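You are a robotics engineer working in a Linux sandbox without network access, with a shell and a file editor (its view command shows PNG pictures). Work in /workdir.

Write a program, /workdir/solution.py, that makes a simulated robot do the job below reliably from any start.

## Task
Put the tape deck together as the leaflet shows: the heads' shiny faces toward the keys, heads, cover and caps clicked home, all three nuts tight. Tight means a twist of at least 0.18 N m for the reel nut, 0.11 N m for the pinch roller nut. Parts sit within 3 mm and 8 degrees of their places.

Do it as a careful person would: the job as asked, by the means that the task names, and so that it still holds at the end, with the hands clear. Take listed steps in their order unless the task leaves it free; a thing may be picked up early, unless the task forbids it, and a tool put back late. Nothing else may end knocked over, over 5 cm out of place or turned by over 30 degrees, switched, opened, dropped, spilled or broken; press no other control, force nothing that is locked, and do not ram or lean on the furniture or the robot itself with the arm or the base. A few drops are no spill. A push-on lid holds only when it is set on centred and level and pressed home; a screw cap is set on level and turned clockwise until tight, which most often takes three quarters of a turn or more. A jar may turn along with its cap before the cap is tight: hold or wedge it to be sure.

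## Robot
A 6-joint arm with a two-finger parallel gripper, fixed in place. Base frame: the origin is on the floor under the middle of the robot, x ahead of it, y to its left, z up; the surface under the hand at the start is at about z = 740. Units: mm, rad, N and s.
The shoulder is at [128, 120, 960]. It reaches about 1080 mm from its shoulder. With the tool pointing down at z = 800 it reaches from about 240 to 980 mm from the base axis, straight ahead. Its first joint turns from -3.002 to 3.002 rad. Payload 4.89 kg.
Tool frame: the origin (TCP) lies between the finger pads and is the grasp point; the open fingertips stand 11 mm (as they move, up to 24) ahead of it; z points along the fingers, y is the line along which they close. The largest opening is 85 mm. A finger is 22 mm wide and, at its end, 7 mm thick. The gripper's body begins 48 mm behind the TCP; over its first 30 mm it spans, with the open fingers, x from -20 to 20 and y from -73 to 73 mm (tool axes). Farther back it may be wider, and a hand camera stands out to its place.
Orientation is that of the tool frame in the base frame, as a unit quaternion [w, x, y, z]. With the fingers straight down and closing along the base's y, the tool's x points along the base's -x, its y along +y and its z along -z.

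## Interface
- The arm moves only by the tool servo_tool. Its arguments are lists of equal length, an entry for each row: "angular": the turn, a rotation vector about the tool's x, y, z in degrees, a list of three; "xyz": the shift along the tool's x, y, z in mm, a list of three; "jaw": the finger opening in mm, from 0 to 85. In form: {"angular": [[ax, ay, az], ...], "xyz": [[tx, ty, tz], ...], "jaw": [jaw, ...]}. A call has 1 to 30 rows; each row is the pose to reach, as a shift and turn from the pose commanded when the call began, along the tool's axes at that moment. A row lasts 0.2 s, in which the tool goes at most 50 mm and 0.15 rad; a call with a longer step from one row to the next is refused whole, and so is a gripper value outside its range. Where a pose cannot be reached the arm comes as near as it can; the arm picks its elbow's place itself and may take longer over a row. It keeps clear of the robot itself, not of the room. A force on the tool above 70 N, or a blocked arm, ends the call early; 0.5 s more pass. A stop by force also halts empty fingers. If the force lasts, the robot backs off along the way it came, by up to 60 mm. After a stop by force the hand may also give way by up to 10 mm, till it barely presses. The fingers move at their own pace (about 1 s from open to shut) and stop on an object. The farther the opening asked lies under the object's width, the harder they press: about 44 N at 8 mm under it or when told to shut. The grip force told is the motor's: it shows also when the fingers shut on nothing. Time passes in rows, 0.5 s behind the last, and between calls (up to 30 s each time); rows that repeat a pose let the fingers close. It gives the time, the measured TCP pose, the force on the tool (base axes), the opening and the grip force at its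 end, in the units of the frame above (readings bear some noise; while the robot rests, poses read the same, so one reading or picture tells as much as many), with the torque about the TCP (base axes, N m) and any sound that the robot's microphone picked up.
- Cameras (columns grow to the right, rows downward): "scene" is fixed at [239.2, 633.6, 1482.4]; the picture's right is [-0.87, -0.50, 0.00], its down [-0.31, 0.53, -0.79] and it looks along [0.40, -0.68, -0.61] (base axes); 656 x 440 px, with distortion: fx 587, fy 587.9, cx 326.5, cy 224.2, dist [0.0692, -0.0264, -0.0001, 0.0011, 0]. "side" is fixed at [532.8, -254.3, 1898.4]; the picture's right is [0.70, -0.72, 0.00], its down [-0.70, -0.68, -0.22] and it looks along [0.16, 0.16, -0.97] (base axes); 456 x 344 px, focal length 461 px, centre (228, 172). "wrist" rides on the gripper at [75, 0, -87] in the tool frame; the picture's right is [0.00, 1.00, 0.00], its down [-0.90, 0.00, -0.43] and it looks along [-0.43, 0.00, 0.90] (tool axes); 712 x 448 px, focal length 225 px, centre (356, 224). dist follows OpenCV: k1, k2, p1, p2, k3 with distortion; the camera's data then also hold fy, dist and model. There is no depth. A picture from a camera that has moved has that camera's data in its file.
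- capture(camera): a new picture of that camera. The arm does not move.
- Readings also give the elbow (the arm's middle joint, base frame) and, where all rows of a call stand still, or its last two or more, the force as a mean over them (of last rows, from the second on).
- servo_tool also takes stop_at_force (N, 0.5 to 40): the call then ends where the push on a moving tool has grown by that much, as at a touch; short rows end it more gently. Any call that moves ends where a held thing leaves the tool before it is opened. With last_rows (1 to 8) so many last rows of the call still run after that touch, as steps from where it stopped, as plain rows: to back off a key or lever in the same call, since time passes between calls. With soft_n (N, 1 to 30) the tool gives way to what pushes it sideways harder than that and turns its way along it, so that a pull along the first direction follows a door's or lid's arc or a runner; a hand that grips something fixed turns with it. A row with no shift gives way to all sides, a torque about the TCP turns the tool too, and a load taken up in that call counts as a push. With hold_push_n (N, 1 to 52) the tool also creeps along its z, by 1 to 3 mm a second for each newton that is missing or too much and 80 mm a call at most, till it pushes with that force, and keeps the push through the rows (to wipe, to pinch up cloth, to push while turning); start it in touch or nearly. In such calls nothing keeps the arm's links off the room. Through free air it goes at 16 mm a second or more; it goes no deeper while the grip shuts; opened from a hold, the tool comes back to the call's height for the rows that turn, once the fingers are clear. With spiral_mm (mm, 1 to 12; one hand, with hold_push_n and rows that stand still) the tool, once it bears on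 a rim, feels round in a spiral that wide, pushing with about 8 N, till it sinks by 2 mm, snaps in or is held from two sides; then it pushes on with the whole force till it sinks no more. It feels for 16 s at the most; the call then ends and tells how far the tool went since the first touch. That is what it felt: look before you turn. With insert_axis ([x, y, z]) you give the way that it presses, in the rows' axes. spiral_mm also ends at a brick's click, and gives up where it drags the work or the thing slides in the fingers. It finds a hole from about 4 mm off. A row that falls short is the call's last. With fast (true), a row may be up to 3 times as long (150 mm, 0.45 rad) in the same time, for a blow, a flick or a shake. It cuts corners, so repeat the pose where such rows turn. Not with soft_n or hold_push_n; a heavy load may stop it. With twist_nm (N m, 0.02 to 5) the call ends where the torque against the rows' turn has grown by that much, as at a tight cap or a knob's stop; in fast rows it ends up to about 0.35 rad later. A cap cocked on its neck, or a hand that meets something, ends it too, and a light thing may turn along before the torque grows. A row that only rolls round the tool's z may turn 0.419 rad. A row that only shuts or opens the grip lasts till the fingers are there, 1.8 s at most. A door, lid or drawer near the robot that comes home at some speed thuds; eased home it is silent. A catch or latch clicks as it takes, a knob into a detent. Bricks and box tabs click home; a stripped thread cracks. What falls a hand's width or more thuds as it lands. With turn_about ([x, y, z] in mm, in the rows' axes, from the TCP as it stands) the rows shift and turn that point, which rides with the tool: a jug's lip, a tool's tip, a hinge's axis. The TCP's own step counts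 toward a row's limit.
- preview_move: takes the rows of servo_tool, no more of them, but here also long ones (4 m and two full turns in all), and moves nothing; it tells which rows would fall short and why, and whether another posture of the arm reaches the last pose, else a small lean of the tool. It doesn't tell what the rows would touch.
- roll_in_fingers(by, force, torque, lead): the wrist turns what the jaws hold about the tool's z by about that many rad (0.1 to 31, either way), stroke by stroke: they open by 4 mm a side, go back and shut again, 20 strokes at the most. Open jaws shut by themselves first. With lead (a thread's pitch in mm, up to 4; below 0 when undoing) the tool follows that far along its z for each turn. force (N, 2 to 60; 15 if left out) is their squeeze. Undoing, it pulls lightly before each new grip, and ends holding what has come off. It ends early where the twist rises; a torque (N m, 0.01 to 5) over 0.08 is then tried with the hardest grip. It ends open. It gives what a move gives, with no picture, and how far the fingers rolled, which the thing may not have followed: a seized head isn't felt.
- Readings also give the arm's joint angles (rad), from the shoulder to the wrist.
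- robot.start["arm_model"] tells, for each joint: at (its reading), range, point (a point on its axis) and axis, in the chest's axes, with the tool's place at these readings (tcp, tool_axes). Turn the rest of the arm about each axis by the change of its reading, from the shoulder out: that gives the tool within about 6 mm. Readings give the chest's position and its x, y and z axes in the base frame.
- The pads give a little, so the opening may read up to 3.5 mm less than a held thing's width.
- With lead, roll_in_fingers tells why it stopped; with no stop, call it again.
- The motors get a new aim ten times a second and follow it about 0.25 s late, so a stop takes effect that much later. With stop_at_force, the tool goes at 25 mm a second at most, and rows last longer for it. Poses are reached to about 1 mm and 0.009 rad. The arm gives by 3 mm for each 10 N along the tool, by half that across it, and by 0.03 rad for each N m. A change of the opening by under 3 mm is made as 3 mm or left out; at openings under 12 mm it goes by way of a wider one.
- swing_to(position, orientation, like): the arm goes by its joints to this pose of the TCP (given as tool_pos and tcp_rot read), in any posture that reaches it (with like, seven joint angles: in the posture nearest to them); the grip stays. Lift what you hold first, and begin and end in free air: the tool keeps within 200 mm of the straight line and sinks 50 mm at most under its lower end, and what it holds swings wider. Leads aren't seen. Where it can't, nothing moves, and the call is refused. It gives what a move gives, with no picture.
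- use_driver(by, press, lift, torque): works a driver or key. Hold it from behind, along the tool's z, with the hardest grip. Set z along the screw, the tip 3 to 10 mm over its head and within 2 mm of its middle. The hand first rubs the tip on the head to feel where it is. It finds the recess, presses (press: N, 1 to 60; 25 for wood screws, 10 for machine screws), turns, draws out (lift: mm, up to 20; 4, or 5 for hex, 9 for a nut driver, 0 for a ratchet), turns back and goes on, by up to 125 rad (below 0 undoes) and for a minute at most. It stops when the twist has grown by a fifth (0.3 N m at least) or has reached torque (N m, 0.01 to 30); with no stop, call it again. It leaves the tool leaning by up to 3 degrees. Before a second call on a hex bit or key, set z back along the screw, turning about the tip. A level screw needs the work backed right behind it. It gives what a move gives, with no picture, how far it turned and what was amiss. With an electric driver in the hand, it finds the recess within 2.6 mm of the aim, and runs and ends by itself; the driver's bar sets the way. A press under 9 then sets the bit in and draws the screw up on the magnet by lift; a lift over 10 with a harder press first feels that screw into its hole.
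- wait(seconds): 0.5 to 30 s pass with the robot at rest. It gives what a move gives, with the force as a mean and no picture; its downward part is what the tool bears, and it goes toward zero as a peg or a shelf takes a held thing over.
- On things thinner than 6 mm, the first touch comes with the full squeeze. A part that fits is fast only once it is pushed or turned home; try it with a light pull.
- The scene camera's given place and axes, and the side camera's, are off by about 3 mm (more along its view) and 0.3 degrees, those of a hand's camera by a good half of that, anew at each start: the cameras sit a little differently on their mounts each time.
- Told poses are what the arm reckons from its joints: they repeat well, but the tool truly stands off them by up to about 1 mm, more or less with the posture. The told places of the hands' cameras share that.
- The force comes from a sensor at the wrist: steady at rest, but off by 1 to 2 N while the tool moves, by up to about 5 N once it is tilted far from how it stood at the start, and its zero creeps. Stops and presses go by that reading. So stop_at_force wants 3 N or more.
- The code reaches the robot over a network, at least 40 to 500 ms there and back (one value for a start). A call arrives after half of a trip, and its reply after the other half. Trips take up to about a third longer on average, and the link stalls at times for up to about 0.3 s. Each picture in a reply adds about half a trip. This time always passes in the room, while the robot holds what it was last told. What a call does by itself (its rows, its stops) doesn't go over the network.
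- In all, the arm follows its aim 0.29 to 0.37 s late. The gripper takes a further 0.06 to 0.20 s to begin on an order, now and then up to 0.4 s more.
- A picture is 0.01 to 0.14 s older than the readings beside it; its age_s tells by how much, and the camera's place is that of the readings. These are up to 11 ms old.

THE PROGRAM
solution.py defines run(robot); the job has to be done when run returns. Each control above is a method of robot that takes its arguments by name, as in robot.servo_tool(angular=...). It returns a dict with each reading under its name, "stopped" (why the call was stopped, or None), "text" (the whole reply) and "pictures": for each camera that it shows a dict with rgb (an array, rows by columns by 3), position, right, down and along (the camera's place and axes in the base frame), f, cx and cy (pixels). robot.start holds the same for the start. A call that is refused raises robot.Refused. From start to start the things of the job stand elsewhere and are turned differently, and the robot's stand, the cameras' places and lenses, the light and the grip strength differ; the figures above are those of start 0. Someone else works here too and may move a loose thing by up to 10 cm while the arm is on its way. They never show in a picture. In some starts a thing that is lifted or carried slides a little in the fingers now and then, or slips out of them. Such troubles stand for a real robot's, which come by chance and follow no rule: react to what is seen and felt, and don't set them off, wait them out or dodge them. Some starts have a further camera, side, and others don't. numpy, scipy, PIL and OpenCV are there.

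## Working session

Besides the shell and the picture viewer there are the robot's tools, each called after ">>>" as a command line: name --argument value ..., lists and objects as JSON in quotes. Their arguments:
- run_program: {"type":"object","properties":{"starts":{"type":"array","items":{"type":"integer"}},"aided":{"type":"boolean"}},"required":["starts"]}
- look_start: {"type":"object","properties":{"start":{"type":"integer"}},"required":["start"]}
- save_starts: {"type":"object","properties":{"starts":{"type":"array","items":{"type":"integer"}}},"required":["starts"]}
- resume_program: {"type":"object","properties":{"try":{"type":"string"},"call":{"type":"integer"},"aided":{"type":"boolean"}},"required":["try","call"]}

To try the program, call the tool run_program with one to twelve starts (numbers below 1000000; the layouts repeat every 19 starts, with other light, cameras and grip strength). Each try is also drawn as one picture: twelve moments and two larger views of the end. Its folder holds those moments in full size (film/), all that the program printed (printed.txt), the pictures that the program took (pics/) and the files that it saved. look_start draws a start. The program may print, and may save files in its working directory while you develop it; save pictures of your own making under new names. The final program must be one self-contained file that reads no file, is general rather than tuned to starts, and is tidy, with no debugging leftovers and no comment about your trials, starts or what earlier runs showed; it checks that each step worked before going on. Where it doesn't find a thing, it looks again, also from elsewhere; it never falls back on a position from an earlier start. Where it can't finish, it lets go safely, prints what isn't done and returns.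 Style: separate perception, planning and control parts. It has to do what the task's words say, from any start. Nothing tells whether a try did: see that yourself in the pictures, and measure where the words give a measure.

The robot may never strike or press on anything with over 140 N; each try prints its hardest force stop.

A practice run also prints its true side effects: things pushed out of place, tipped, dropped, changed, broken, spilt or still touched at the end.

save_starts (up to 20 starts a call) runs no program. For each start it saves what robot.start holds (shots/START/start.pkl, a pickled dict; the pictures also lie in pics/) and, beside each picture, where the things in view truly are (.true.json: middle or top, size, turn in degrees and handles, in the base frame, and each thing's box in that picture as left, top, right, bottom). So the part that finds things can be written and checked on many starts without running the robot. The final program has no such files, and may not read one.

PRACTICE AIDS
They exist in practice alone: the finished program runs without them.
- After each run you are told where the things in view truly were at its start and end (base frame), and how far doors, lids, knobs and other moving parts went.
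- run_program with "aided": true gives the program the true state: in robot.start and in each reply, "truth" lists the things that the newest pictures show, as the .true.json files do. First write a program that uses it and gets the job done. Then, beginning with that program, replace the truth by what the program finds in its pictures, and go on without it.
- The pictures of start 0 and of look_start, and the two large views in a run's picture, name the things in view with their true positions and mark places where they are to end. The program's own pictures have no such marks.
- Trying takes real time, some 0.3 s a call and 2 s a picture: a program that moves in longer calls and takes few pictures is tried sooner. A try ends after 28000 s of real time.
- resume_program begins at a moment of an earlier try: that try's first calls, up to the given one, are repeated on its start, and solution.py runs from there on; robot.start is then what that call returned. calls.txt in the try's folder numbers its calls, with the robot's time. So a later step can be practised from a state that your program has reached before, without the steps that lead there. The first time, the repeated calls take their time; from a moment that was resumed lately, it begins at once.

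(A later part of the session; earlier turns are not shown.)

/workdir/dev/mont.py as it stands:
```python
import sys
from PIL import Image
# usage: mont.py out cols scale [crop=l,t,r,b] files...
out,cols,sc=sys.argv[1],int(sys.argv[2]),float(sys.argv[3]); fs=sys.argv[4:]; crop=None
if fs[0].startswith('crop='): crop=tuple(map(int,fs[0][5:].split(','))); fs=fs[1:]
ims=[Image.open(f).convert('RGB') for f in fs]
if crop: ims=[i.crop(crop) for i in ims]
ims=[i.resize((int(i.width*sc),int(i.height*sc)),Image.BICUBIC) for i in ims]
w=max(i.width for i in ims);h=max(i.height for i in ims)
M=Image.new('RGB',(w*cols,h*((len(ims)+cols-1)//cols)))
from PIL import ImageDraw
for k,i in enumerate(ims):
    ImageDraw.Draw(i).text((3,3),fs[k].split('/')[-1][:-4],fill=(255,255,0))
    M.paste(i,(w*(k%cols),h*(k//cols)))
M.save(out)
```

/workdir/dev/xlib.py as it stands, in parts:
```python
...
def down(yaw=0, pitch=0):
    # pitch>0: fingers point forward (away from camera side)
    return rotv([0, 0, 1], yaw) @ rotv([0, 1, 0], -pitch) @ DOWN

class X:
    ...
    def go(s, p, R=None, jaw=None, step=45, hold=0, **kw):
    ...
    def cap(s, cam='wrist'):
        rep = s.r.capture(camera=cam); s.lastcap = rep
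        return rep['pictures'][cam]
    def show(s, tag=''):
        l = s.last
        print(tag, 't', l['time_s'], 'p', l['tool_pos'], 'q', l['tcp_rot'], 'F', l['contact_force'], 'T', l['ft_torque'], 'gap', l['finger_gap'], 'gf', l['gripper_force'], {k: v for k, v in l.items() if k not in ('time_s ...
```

View /tmp/a.png

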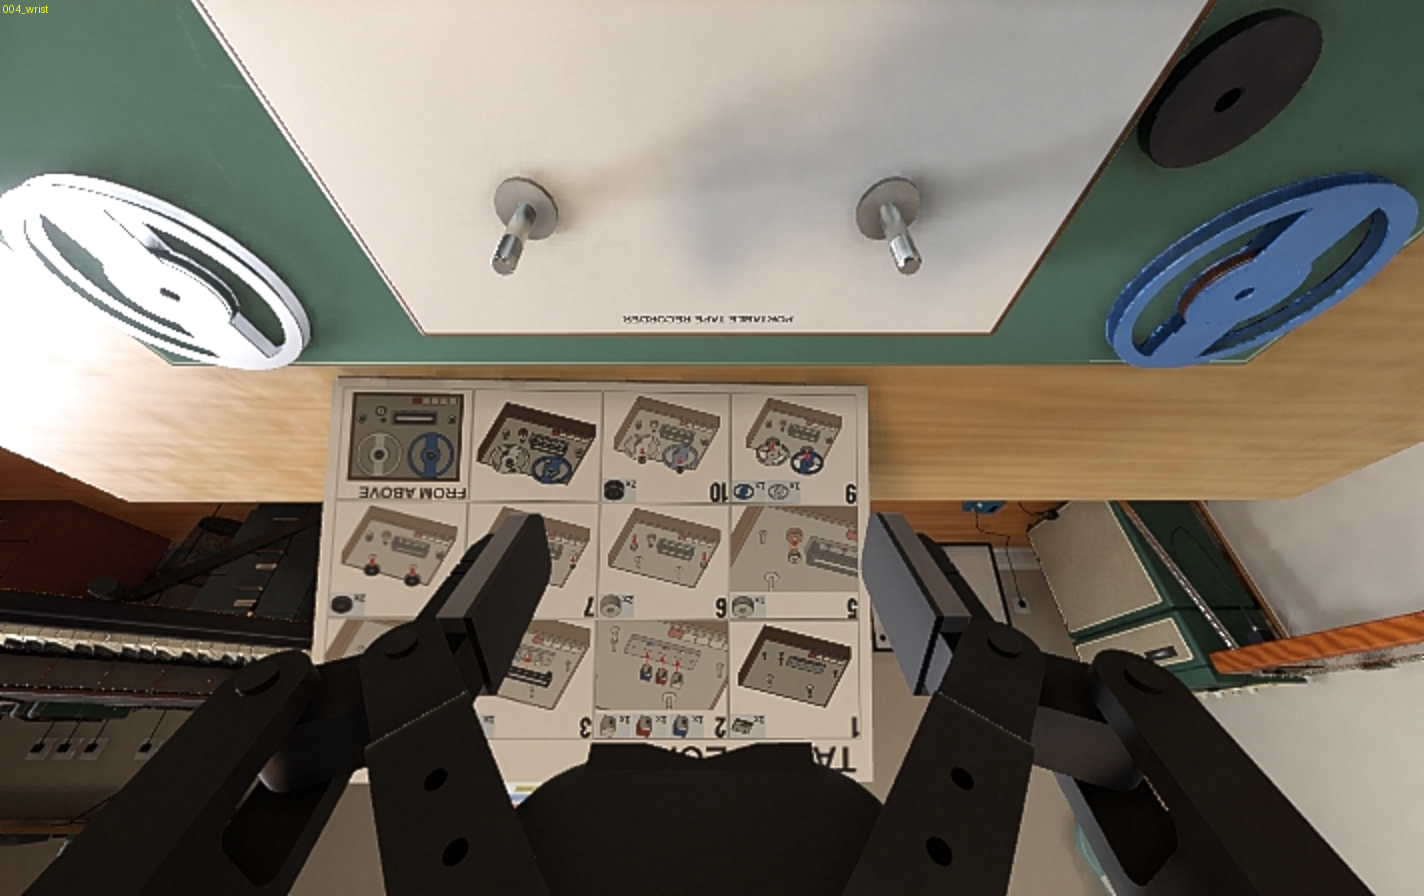

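View /tmp/b.png

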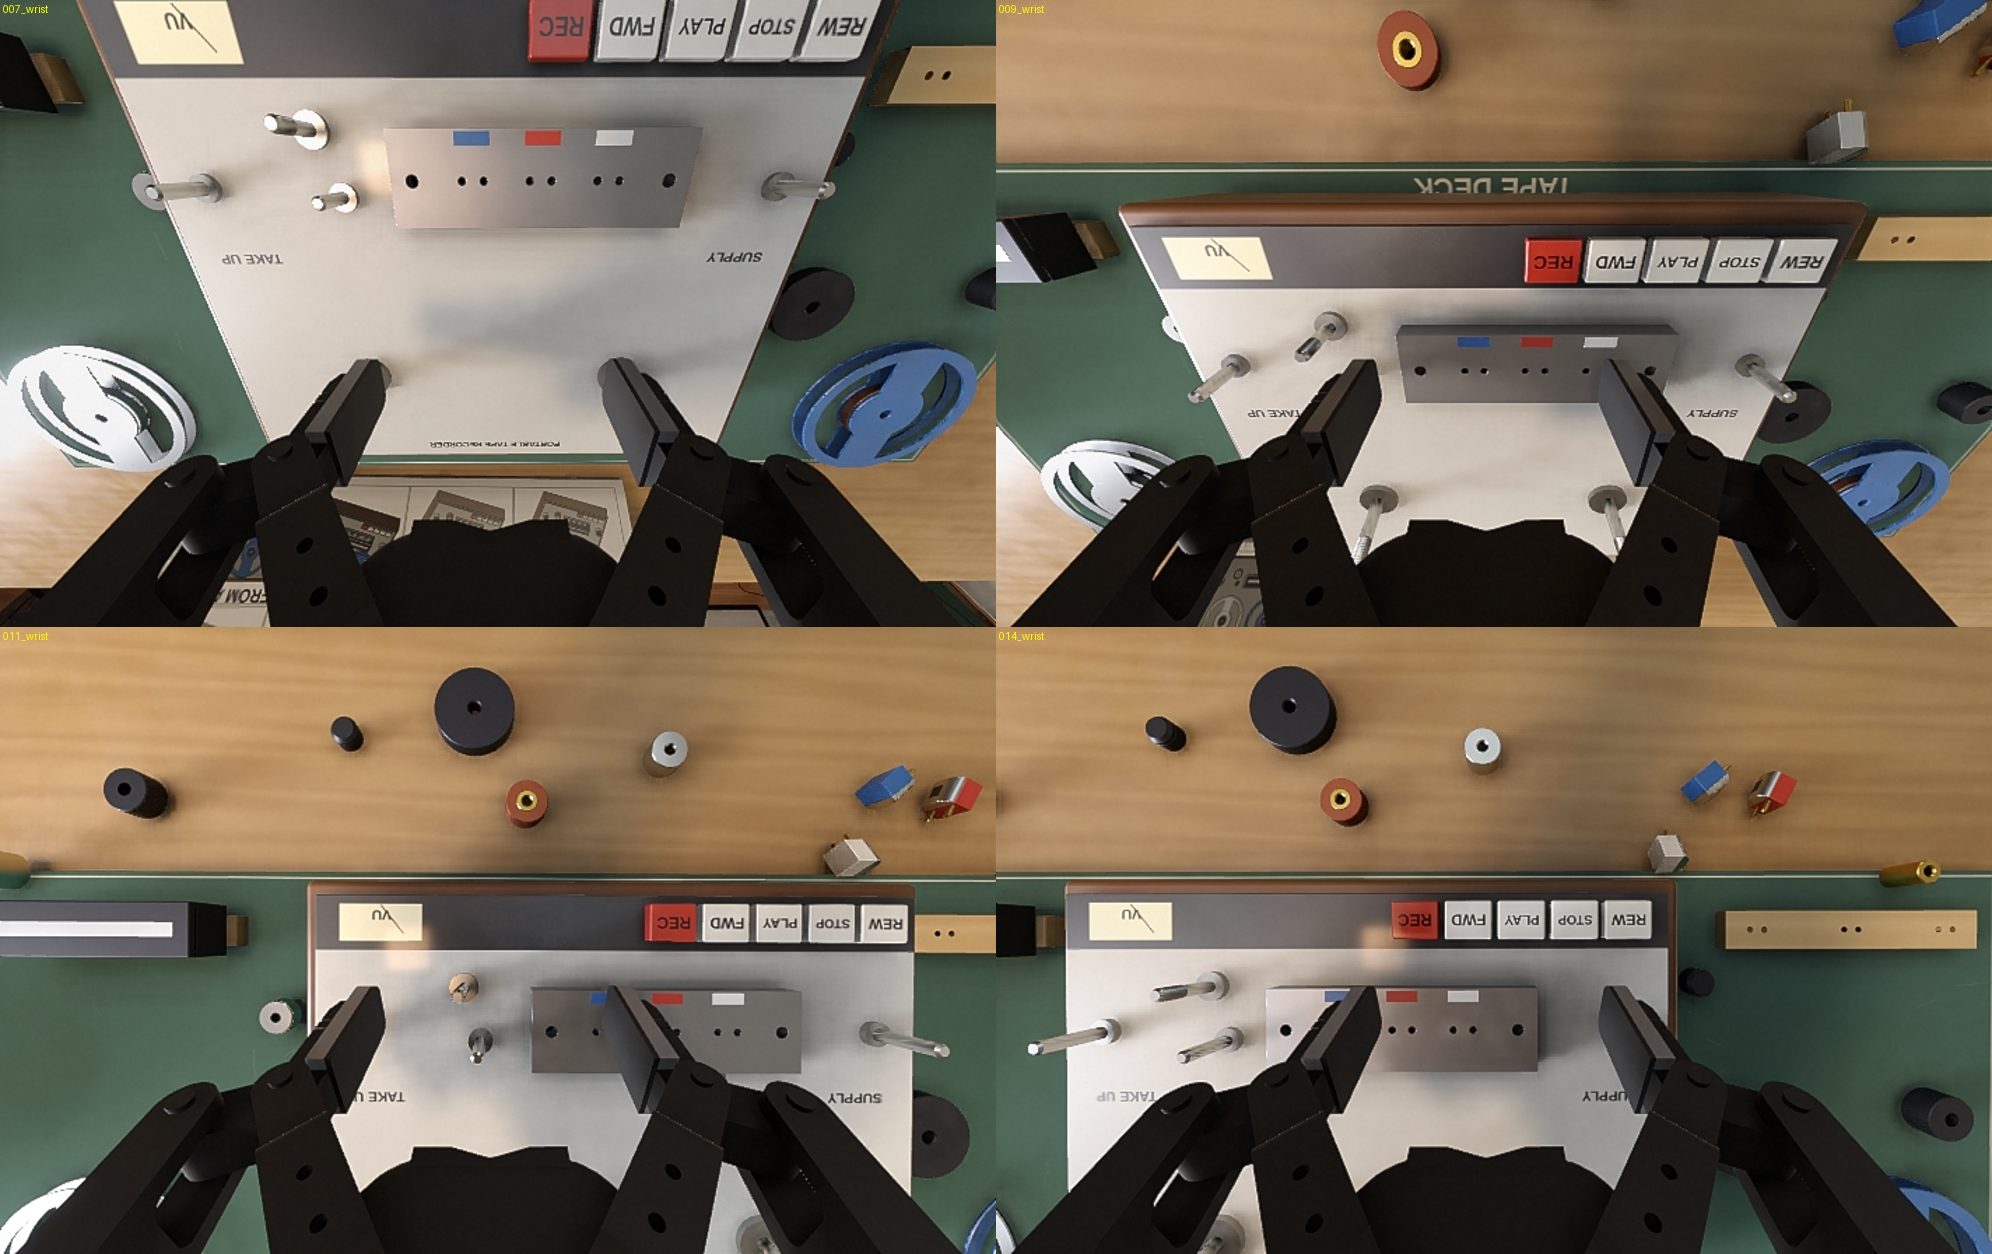

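View /tmp/c.png

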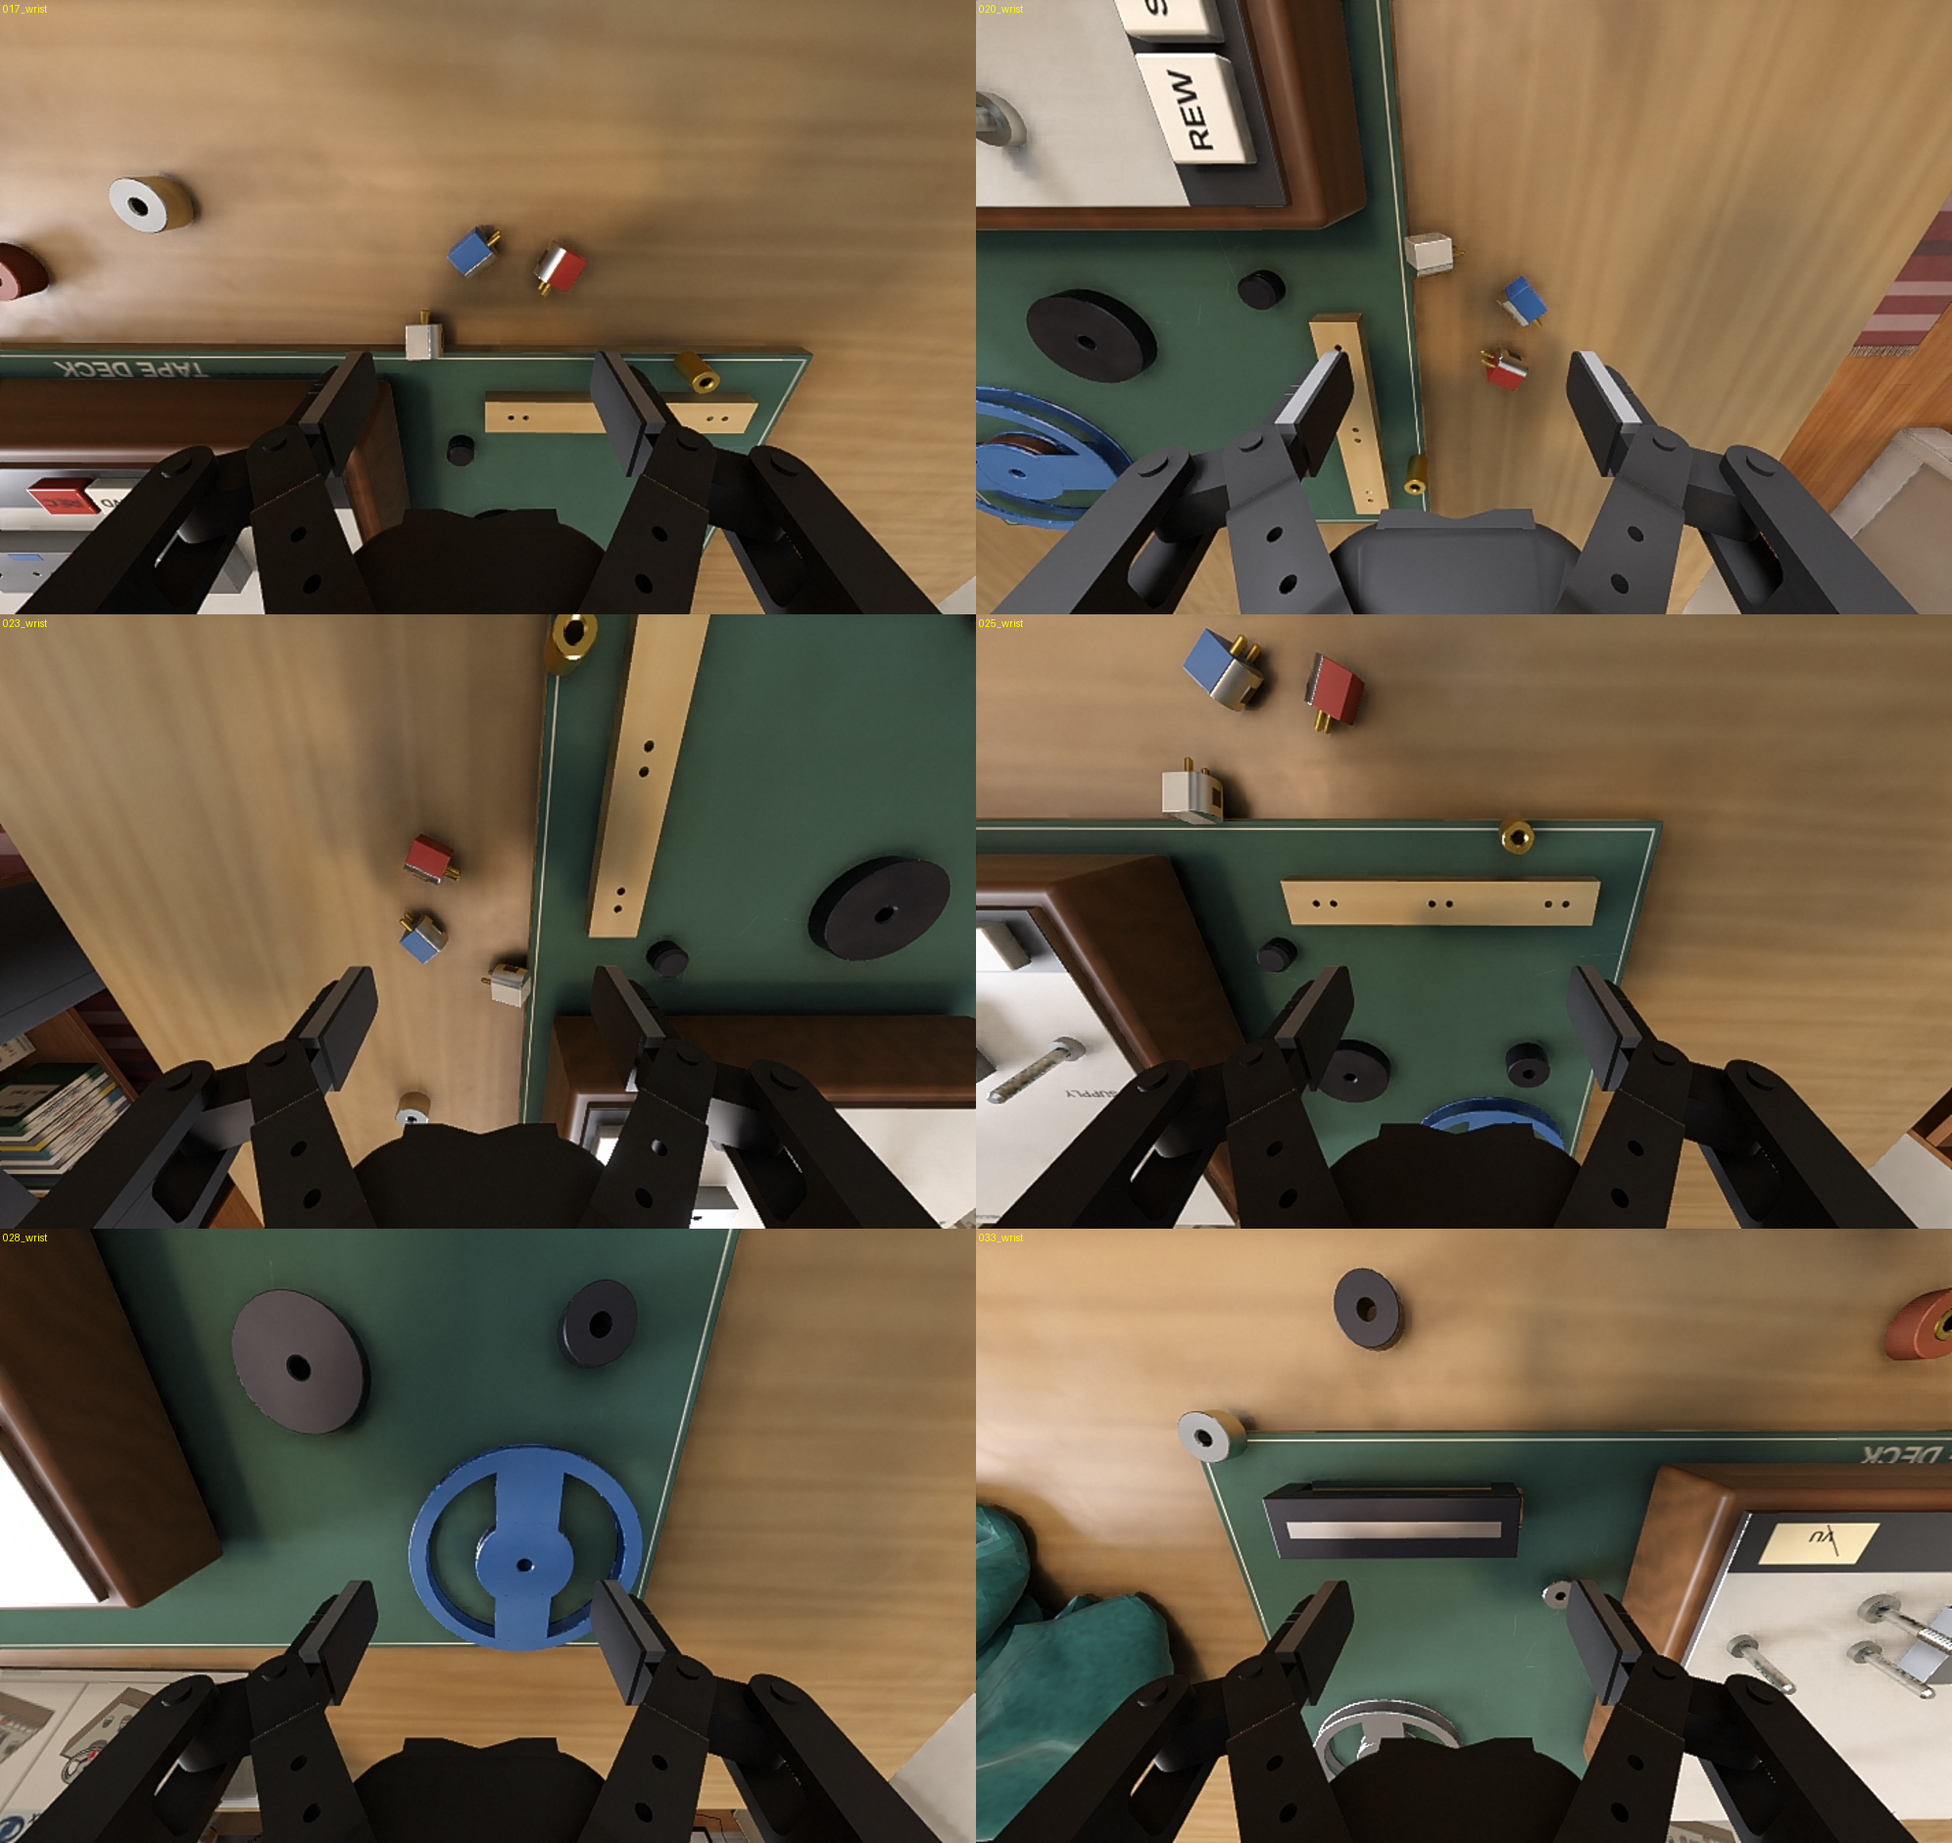

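```bash
cd /workdir; cat > dev/off.py <<'E'
import json, numpy as np, cv2, glob
from PIL import Image
def load(path):
    path=path.replace('.png','').replace('.json','')
    d=json.load(open(path+'.json')); d['rgb']=np.array(Image.open(path+'.png').convert('RGB'))
    for k in ('position','right','down','along'): d[k]=np.array(d[k],float)
    return d
def proj(c,P):
    P=np.asarray(P,float)-c['position']; z=P@c['along']
    return np.stack([c['cx']+c['f']*(P@c['right'])/z, c['cy']+c['f']*(P@c['down'])/z],-1)
def ray(c,uv):
    uv=np.asarray(uv,float)
    return c['along']+((uv[...,0:1]-c['cx'])/c['f'])*c['right']+((uv[...,1:2]-c['cy'])/c['f'])*c['down']
def back(c,uv,z):
    r=ray(c,uv); t=(z-c['position'][2])/r[...,2:3]; return c['position']+t*r
def tri(obs):
    A=np.zeros((3,3));b=np.zeros(3)
    for c,uv in obs:
        r=ray(c,uv); r/=np.linalg.norm(r); M=np.eye(3)-np.outer(r,r); A+=M;b+=M@c['position']
    P=np.linalg.solve(A,b); return P,[np.round(proj(c,P)-uv,1) for c,uv in obs]
def plane(c,o,ex,ey,xr,yr,res,grid=10):
    xs=np.arange(xr[0],xr[1],res); ys=np.arange(yr[0],yr[1],res)
    P=np.asarray(o,float)+xs[None,:,None]*np.asarray(ex,float)+ys[:,None,None]*np.asarray(ey,float)
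    uv=proj(c,P).astype(np.float32)-0.5
    im=cv2.remap(c['rgb'],uv[...,0],uv[...,1],cv2.INTER_CUBIC)
    if grid:
        for g in np.arange(np.ceil(xr[0]/grid)*grid,xr[1],grid):
            i=int(round((g-xr[0])/res)); im[::6,min(i,im.shape[1]-1)]=(0,255,255); cv2.putText(im,f'{g:.0f}',(i+1,10),0,0.35,(255,255,0))
        for g in np.arange(np.ceil(yr[0]/grid)*grid,yr[1],grid):
            i=int(round((g-yr[0])/res)); im[min(i,im.shape[0]-1),::6]=(0,255,255); cv2.putText(im,f'{g:.0f}',(0,i-1),0,0.35,(255,255,0))
    return im
def save(ims,path,cols=1):
    if not isinstance(ims,list): ims=[ims]
    h=max(i.shape[0] for i in ims);w=max(i.shape[1] for i in ims)
    M=np.zeros((h*((len(ims)+cols-1)//cols),w*cols,3),np.uint8)
    for k,i in enumerate(ims): M[h*(k//cols):h*(k//cols)+i.shape[0],w*(k%cols):w*(k%cols)+i.shape[1]]=i
    Image.fromarray(M).save(path)
E
cd dev; python3 -c "
from off import *
c=load('../runs/003_start0/pics/004_wrist')
print(back(c,[[167,189],[434,193]],740))
s=load('../shots/0/pics/000_side'); sc=load('../shots/0/pics/000_scene')
print(tri([(c,np.array([437,390])),(sc,np.array([41,104]))]))
"
cat > e2.py <<'E'
def look(x, campos, target, yaw):
    # place the camera at campos looking at target
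    a = np.array(target, float) - campos; a /= np.linalg.norm(a)
    r = np.array([-math.sin(math.radians(yaw)), math.cos(math.radians(yaw)), 0.0]); r -= a * (r @ a); r /= np.linalg.norm(r)
    d = np.cross(a, r)
    C = np.array([[0, 1, 0], [-0.9026, 0, -0.4306], [-0.4306, 0, 0.9026]]).T
    R = np.stack([r, d, a], 1) @ C.T
    R = Rot.from_matrix(R).as_matrix()
    return np.array(campos, float) - R @ np.array([75, 0, -87.0]), R
def run(robot):
    x = X(robot)
    x.go([850,-70,1000], down(0,0))
    for y in (-170,-70,30):
        for z,xx in ((850,985),(940,1020)):
            x.go([xx,y,z], down(0,35)); x.show(); x.cap()
    x.go([850,-70,1000], down(0,0))
    x.go([690,-70,830], down(0,20)); x.show(); x.cap()
    x.go([640,-150,830], down(0,30)); x.show(); x.cap()
    x.go([830,-150,850], down(0,30)); x.show(); x.cap()
    x.go([830,-150,900], down(0,0))
    x.go([660,-360,900], down(0,0))
    x.go([650,-360,790], down(0,40)); x.show(); x.cap()
    x.go([660,-360,900], down(0,0))
    x.go([745,-250,900], down(90,0))
    x.go([745,-250,800], down(90,20)); x.show(); x.cap()
    x.go([745,-250,900], down(90,0))
    x.go([685,-360,900], down(170,0))
    x.go([705,-360,810], down(170,40)); x.show(); x.cap()
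    x.go([705,-360,900], down(90,0))
    x.go([900,-392,900], down(0,0))
    x.go([900,-392,790], down(0,25)); x.show(); x.cap()
    x.go([960,-392,800], down(0,-10)); x.show(); x.cap()
    x.go([900,-392,900], down(0,0))
    x.go([600,-369,900], down(0,0))
    x.go([600,-369,780], down(0,10)); x.show(); x.cap()
    x.go([560,-231,780], down(0,10)); x.show(); x.cap()
    x.go([560,-231,900], down(0,0))
E
cd ..; cat dev/xlib.py dev/e2.py > solution.py
```

```text
[[1008.25938102 -372.97646188  740.        ]
 [1017.15759415   56.44050538  740.        ]]
(array([1169.71499297,   53.65916783, 1003.98289588]), [array([ 0.1, -0.2]), array([ 0. , -0.1])])
```

```bash
cd /workdir; sed -i 's/((850,985),(940,1020))/((885,1010),(975,1060))/; s/    x.go(\[830,-150,850\], down(0,30)); x.show(); x.cap()/    x.go([640,-150,900], down(0,30)); x.go([810,-150,900], down(0,30)); x.go([810,-150,870], down(0,30)); x.show(); x.cap()/' dev/e2.py; cat dev/xlib.py dev/e2.py > solution.py
```

```text
(no output)
```

>>> run_program --starts '[0]'

```text
start 0: the program ran to its end; ended at 59 s after 47 calls; force stops 0; side effects: none; picture: runs/004_start0/film.png
truly, at the start (base frame, mm): reel platter middle [817.0, 152.0, 754.0], turned -90.0 degrees; supply reel middle [913.0, 252.0, 755.0], turned -90.0 degrees; guide roller middle [565.0, -15.0, 747.0], turned -17.0 degrees; reel platter middle [535.0, -144.0, 745.0], turned 98.0 degrees; take-up reel middle [913.0, -392.0, 755.0], turned -90.0 degrees; guide roller middle [646.0, -452.0, 756.0], turned -128.0 degrees; capstan sleeve middle [650.0, 256.0, 759.0], turned -61.0 degrees; pinch roller middle [598.0, -109.0, 746.0], turned 12.0 degrees; reel nut middle [803.0, 275.0, 757.0], turned -90.0 degrees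; roller cap middle [719.0, 124.0, 755.0], turned -111.0 degrees; reel nut middle [594.0, -369.0, 748.0], turned -121.0 degrees; roller cap middle [551.0, -231.0, 746.0], turned 138.0 degrees; erase head middle [631.0, 107.0, 751.0], turned 180.0 degrees; record head middle [596.0, 175.0, 748.0], turned -101.0 degrees; playback head middle [585.0, 137.0, 748.0], turned 56.0 degrees; head cover middle [685.0, -360.0, 767.0], turned -90.0 degrees
truly, at the end (base frame, mm): reel platter middle [817.0, 152.0, 754.0], turned -90.0 degrees; supply reel middle [913.0, 252.0, 755.0], turned -90.0 degrees; guide roller middle [565.0, -15.0, 747.0], turned -17.0 degrees; reel platter middle [535.0, -144.0, 745.0], turned 98.0 degrees; take-up reel middle [913.0, -392.0, 755.0], turned -90.0 degrees; guide roller middle [646.0, -452.0, 756.0], turned -128.0 degrees; capstan sleeve middle [650.0, 256.0, 759.0], turned -61.0 degrees; pinch roller middle [598.0, -109.0, 746.0], turned 12.0 degrees; reel nut middle [803.0, 275.0, 757.0], turned -90.0 degrees; roller cap middle [719.0, 124.0, 755.0], turned -111.0 degrees; reel nut middle [594.0, -369.0, 748.0], turned -121.0 degrees; roller cap middle [551.0, -231.0, 746.0], turned 138.0 degrees; erase head middle [631.0, 107.0, 751.0], turned 180.0 degrees; record head middle [596.0, 175.0, 748.0], turned -101.0 degrees; playback head middle [585.0, 137.0, 748.0], turned 56.0 degrees; head cover middle [685.0, -360.0, 767.0], turned -90.0 degrees
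l's z of": [3.142, -2.793]}
 t 10.7 p [1010.6, 29.9, 884.7] q [0.302, -0.001, 0.953, -0.003] F [0.5, -1.0, 0.8] T [0.08, 0.06, 0.06] gap 85.2 gf 0.1 {"joints allow a turn about the tool's z of": [3.142, -2.793]}
 t 12.3 p [1059.2, 29.0, 974.7] q [0.297, 0.0, 0.955, 0.001] F [0.2, 0.0, -0.2] T [-0.03, -0.02, -0.04] gap 85.2 gf 0.1 {"joints allow a turn about the tool's z of": [3.142, -2.967]}
 t 16.5 p [690.0, -70.3, 830.7] q [0.173, -0.003, 0.985, -0.002] F [0.6, -0.8, 0.4] T [0.13, 0.08, 0.03] gap 85.2 gf 0.0 {"joints allow a turn about the tool's z of": [3.316, -2.618]}
 t 18.2 p [639.5, -149.5, 829.7] q [0.258, 0.0, 0.966, 0.002] F [0.5, -0.4, 0.4] T [0.06, 0.07, 0.02] gap 85.2 gf 0.0 {"joints allow a turn about the tool's z of": [3.491, -2.443]}
 t 22.2 p [810.1, -150.3, 870.3] q [0.26, 0.001, 0.966, 0.0] F [0.4, -0.4, 0.3] T [0.05, 0.07, 0.02] gap 85.2 gf 0.0 {"joints allow a turn about the tool's z of": [3.316, -2.618]}
 t 28.3 p [649.9, -359.6, 789.7] q [0.34, -0.001, 0.941, 0.0] F [0.1, 0.0, 1.6] T [0.03, 0.11, 0.01] gap 85.2 gf 0.1 {"joints allow a turn about the tool's z of": [3.84, -2.269]}
 t 35.2 p [744.3, -249.8, 800.3] q [-0.126, 0.697, -0.695, -0.124] F [0.1, -0.3, -0.5] T [0.07, 0.0, 0.02] gap 85.2 gf 0.0 {"joints allow a turn about the tool's z of": [5.236, -0.698]}
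 t 39.9 p [708.6, -317.0, 898.2] q [0.003, 0.936, -0.353, -0.009] F [0.1, -0.6, -0.5] T [0.09, 0.0, -0.01] gap 85.2 gf 0.0 {'out of reach, approached as far as the arm can': 'row 1 (row 1: joint 6 at its end (1 is at the shoulder); short by 12.0 mm and 0.105 rad)', "joints allow a turn about the tool's z of": [6.109, 0.0]}
 t 47.0 p [899.2, -391.9, 791.0] q [0.216, 0.0, 0.976, 0.0] F [-0.8, -1.1, 0.4] T [0.14, -0.09, 0.06] gap 85.2 gf 0.1 {"joints allow a turn about the tool's z of": [3.665, -2.443]}
 t 48.7 p [929.2, -391.6, 794.1] q [0.068, 0.001, 0.998, 0.001] F [0.2, -0.6, -0.1] T [0.09, -0.01, 0.01] gap 85.2 gf 0.1 {'out of reach, approached as far as the arm can': 'row 3 (row 3: joint 3 at its end (1 is at the shoulder); short by 7.0 mm and 0.07 rad)', "joints allow a turn about the tool's z of": [3.491, -2.443]}
 t 55.5 p [600.9, -368.5, 780.2] q [0.088, 0.0, 0.996, 0.001] F [-0.3, -0.2, 0.1] T [0.02, -0.07, 0.0] gap 85.2 gf 0.0 {"joints allow a turn about the tool's z of": [3.84, -2.094]}
 t 57.2 p [559.6, -230.8, 779.3] q [0.09, 0.0, 0.996, -0.003] F [-0.1, -0.6, 0.0] T [0.09, -0.03, 0.02] gap 85.2 gf 0.0 {"joints allow a turn about the tool's z of": [3.665, -2.269]}
```

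```bash
cd /workdir/runs/004_start0/pics; ls *wrist.png; python3 -c "
from PIL import Image
import glob
fs=sorted(glob.glob('*wrist.png'))[1:7]
M=Image.new('RGB',(2*900,3*600))
for k,f in enumerate(fs):
    M.paste(Image.open(f).crop((131,40,581,340)).rotate(180).resize((900,600),Image.BICUBIC),(900*(k%2),600*(k//2)))
M.save('/tmp/a.png')
"; python3 /workdir/dev/mont.py /tmp/b.png 2 1.4 $(ls *wrist.png | sed -n 8,13p)
```

```text
000_wrist.png
003_wrist.png
006_wrist.png
008_wrist.png
010_wrist.png
013_wrist.png
015_wrist.png
019_wrist.png
021_wrist.png
026_wrist.png
031_wrist.png
036_wrist.png
041_wrist.png
046_wrist.png
048_wrist.png
053_wrist.png
055_wrist.png
```

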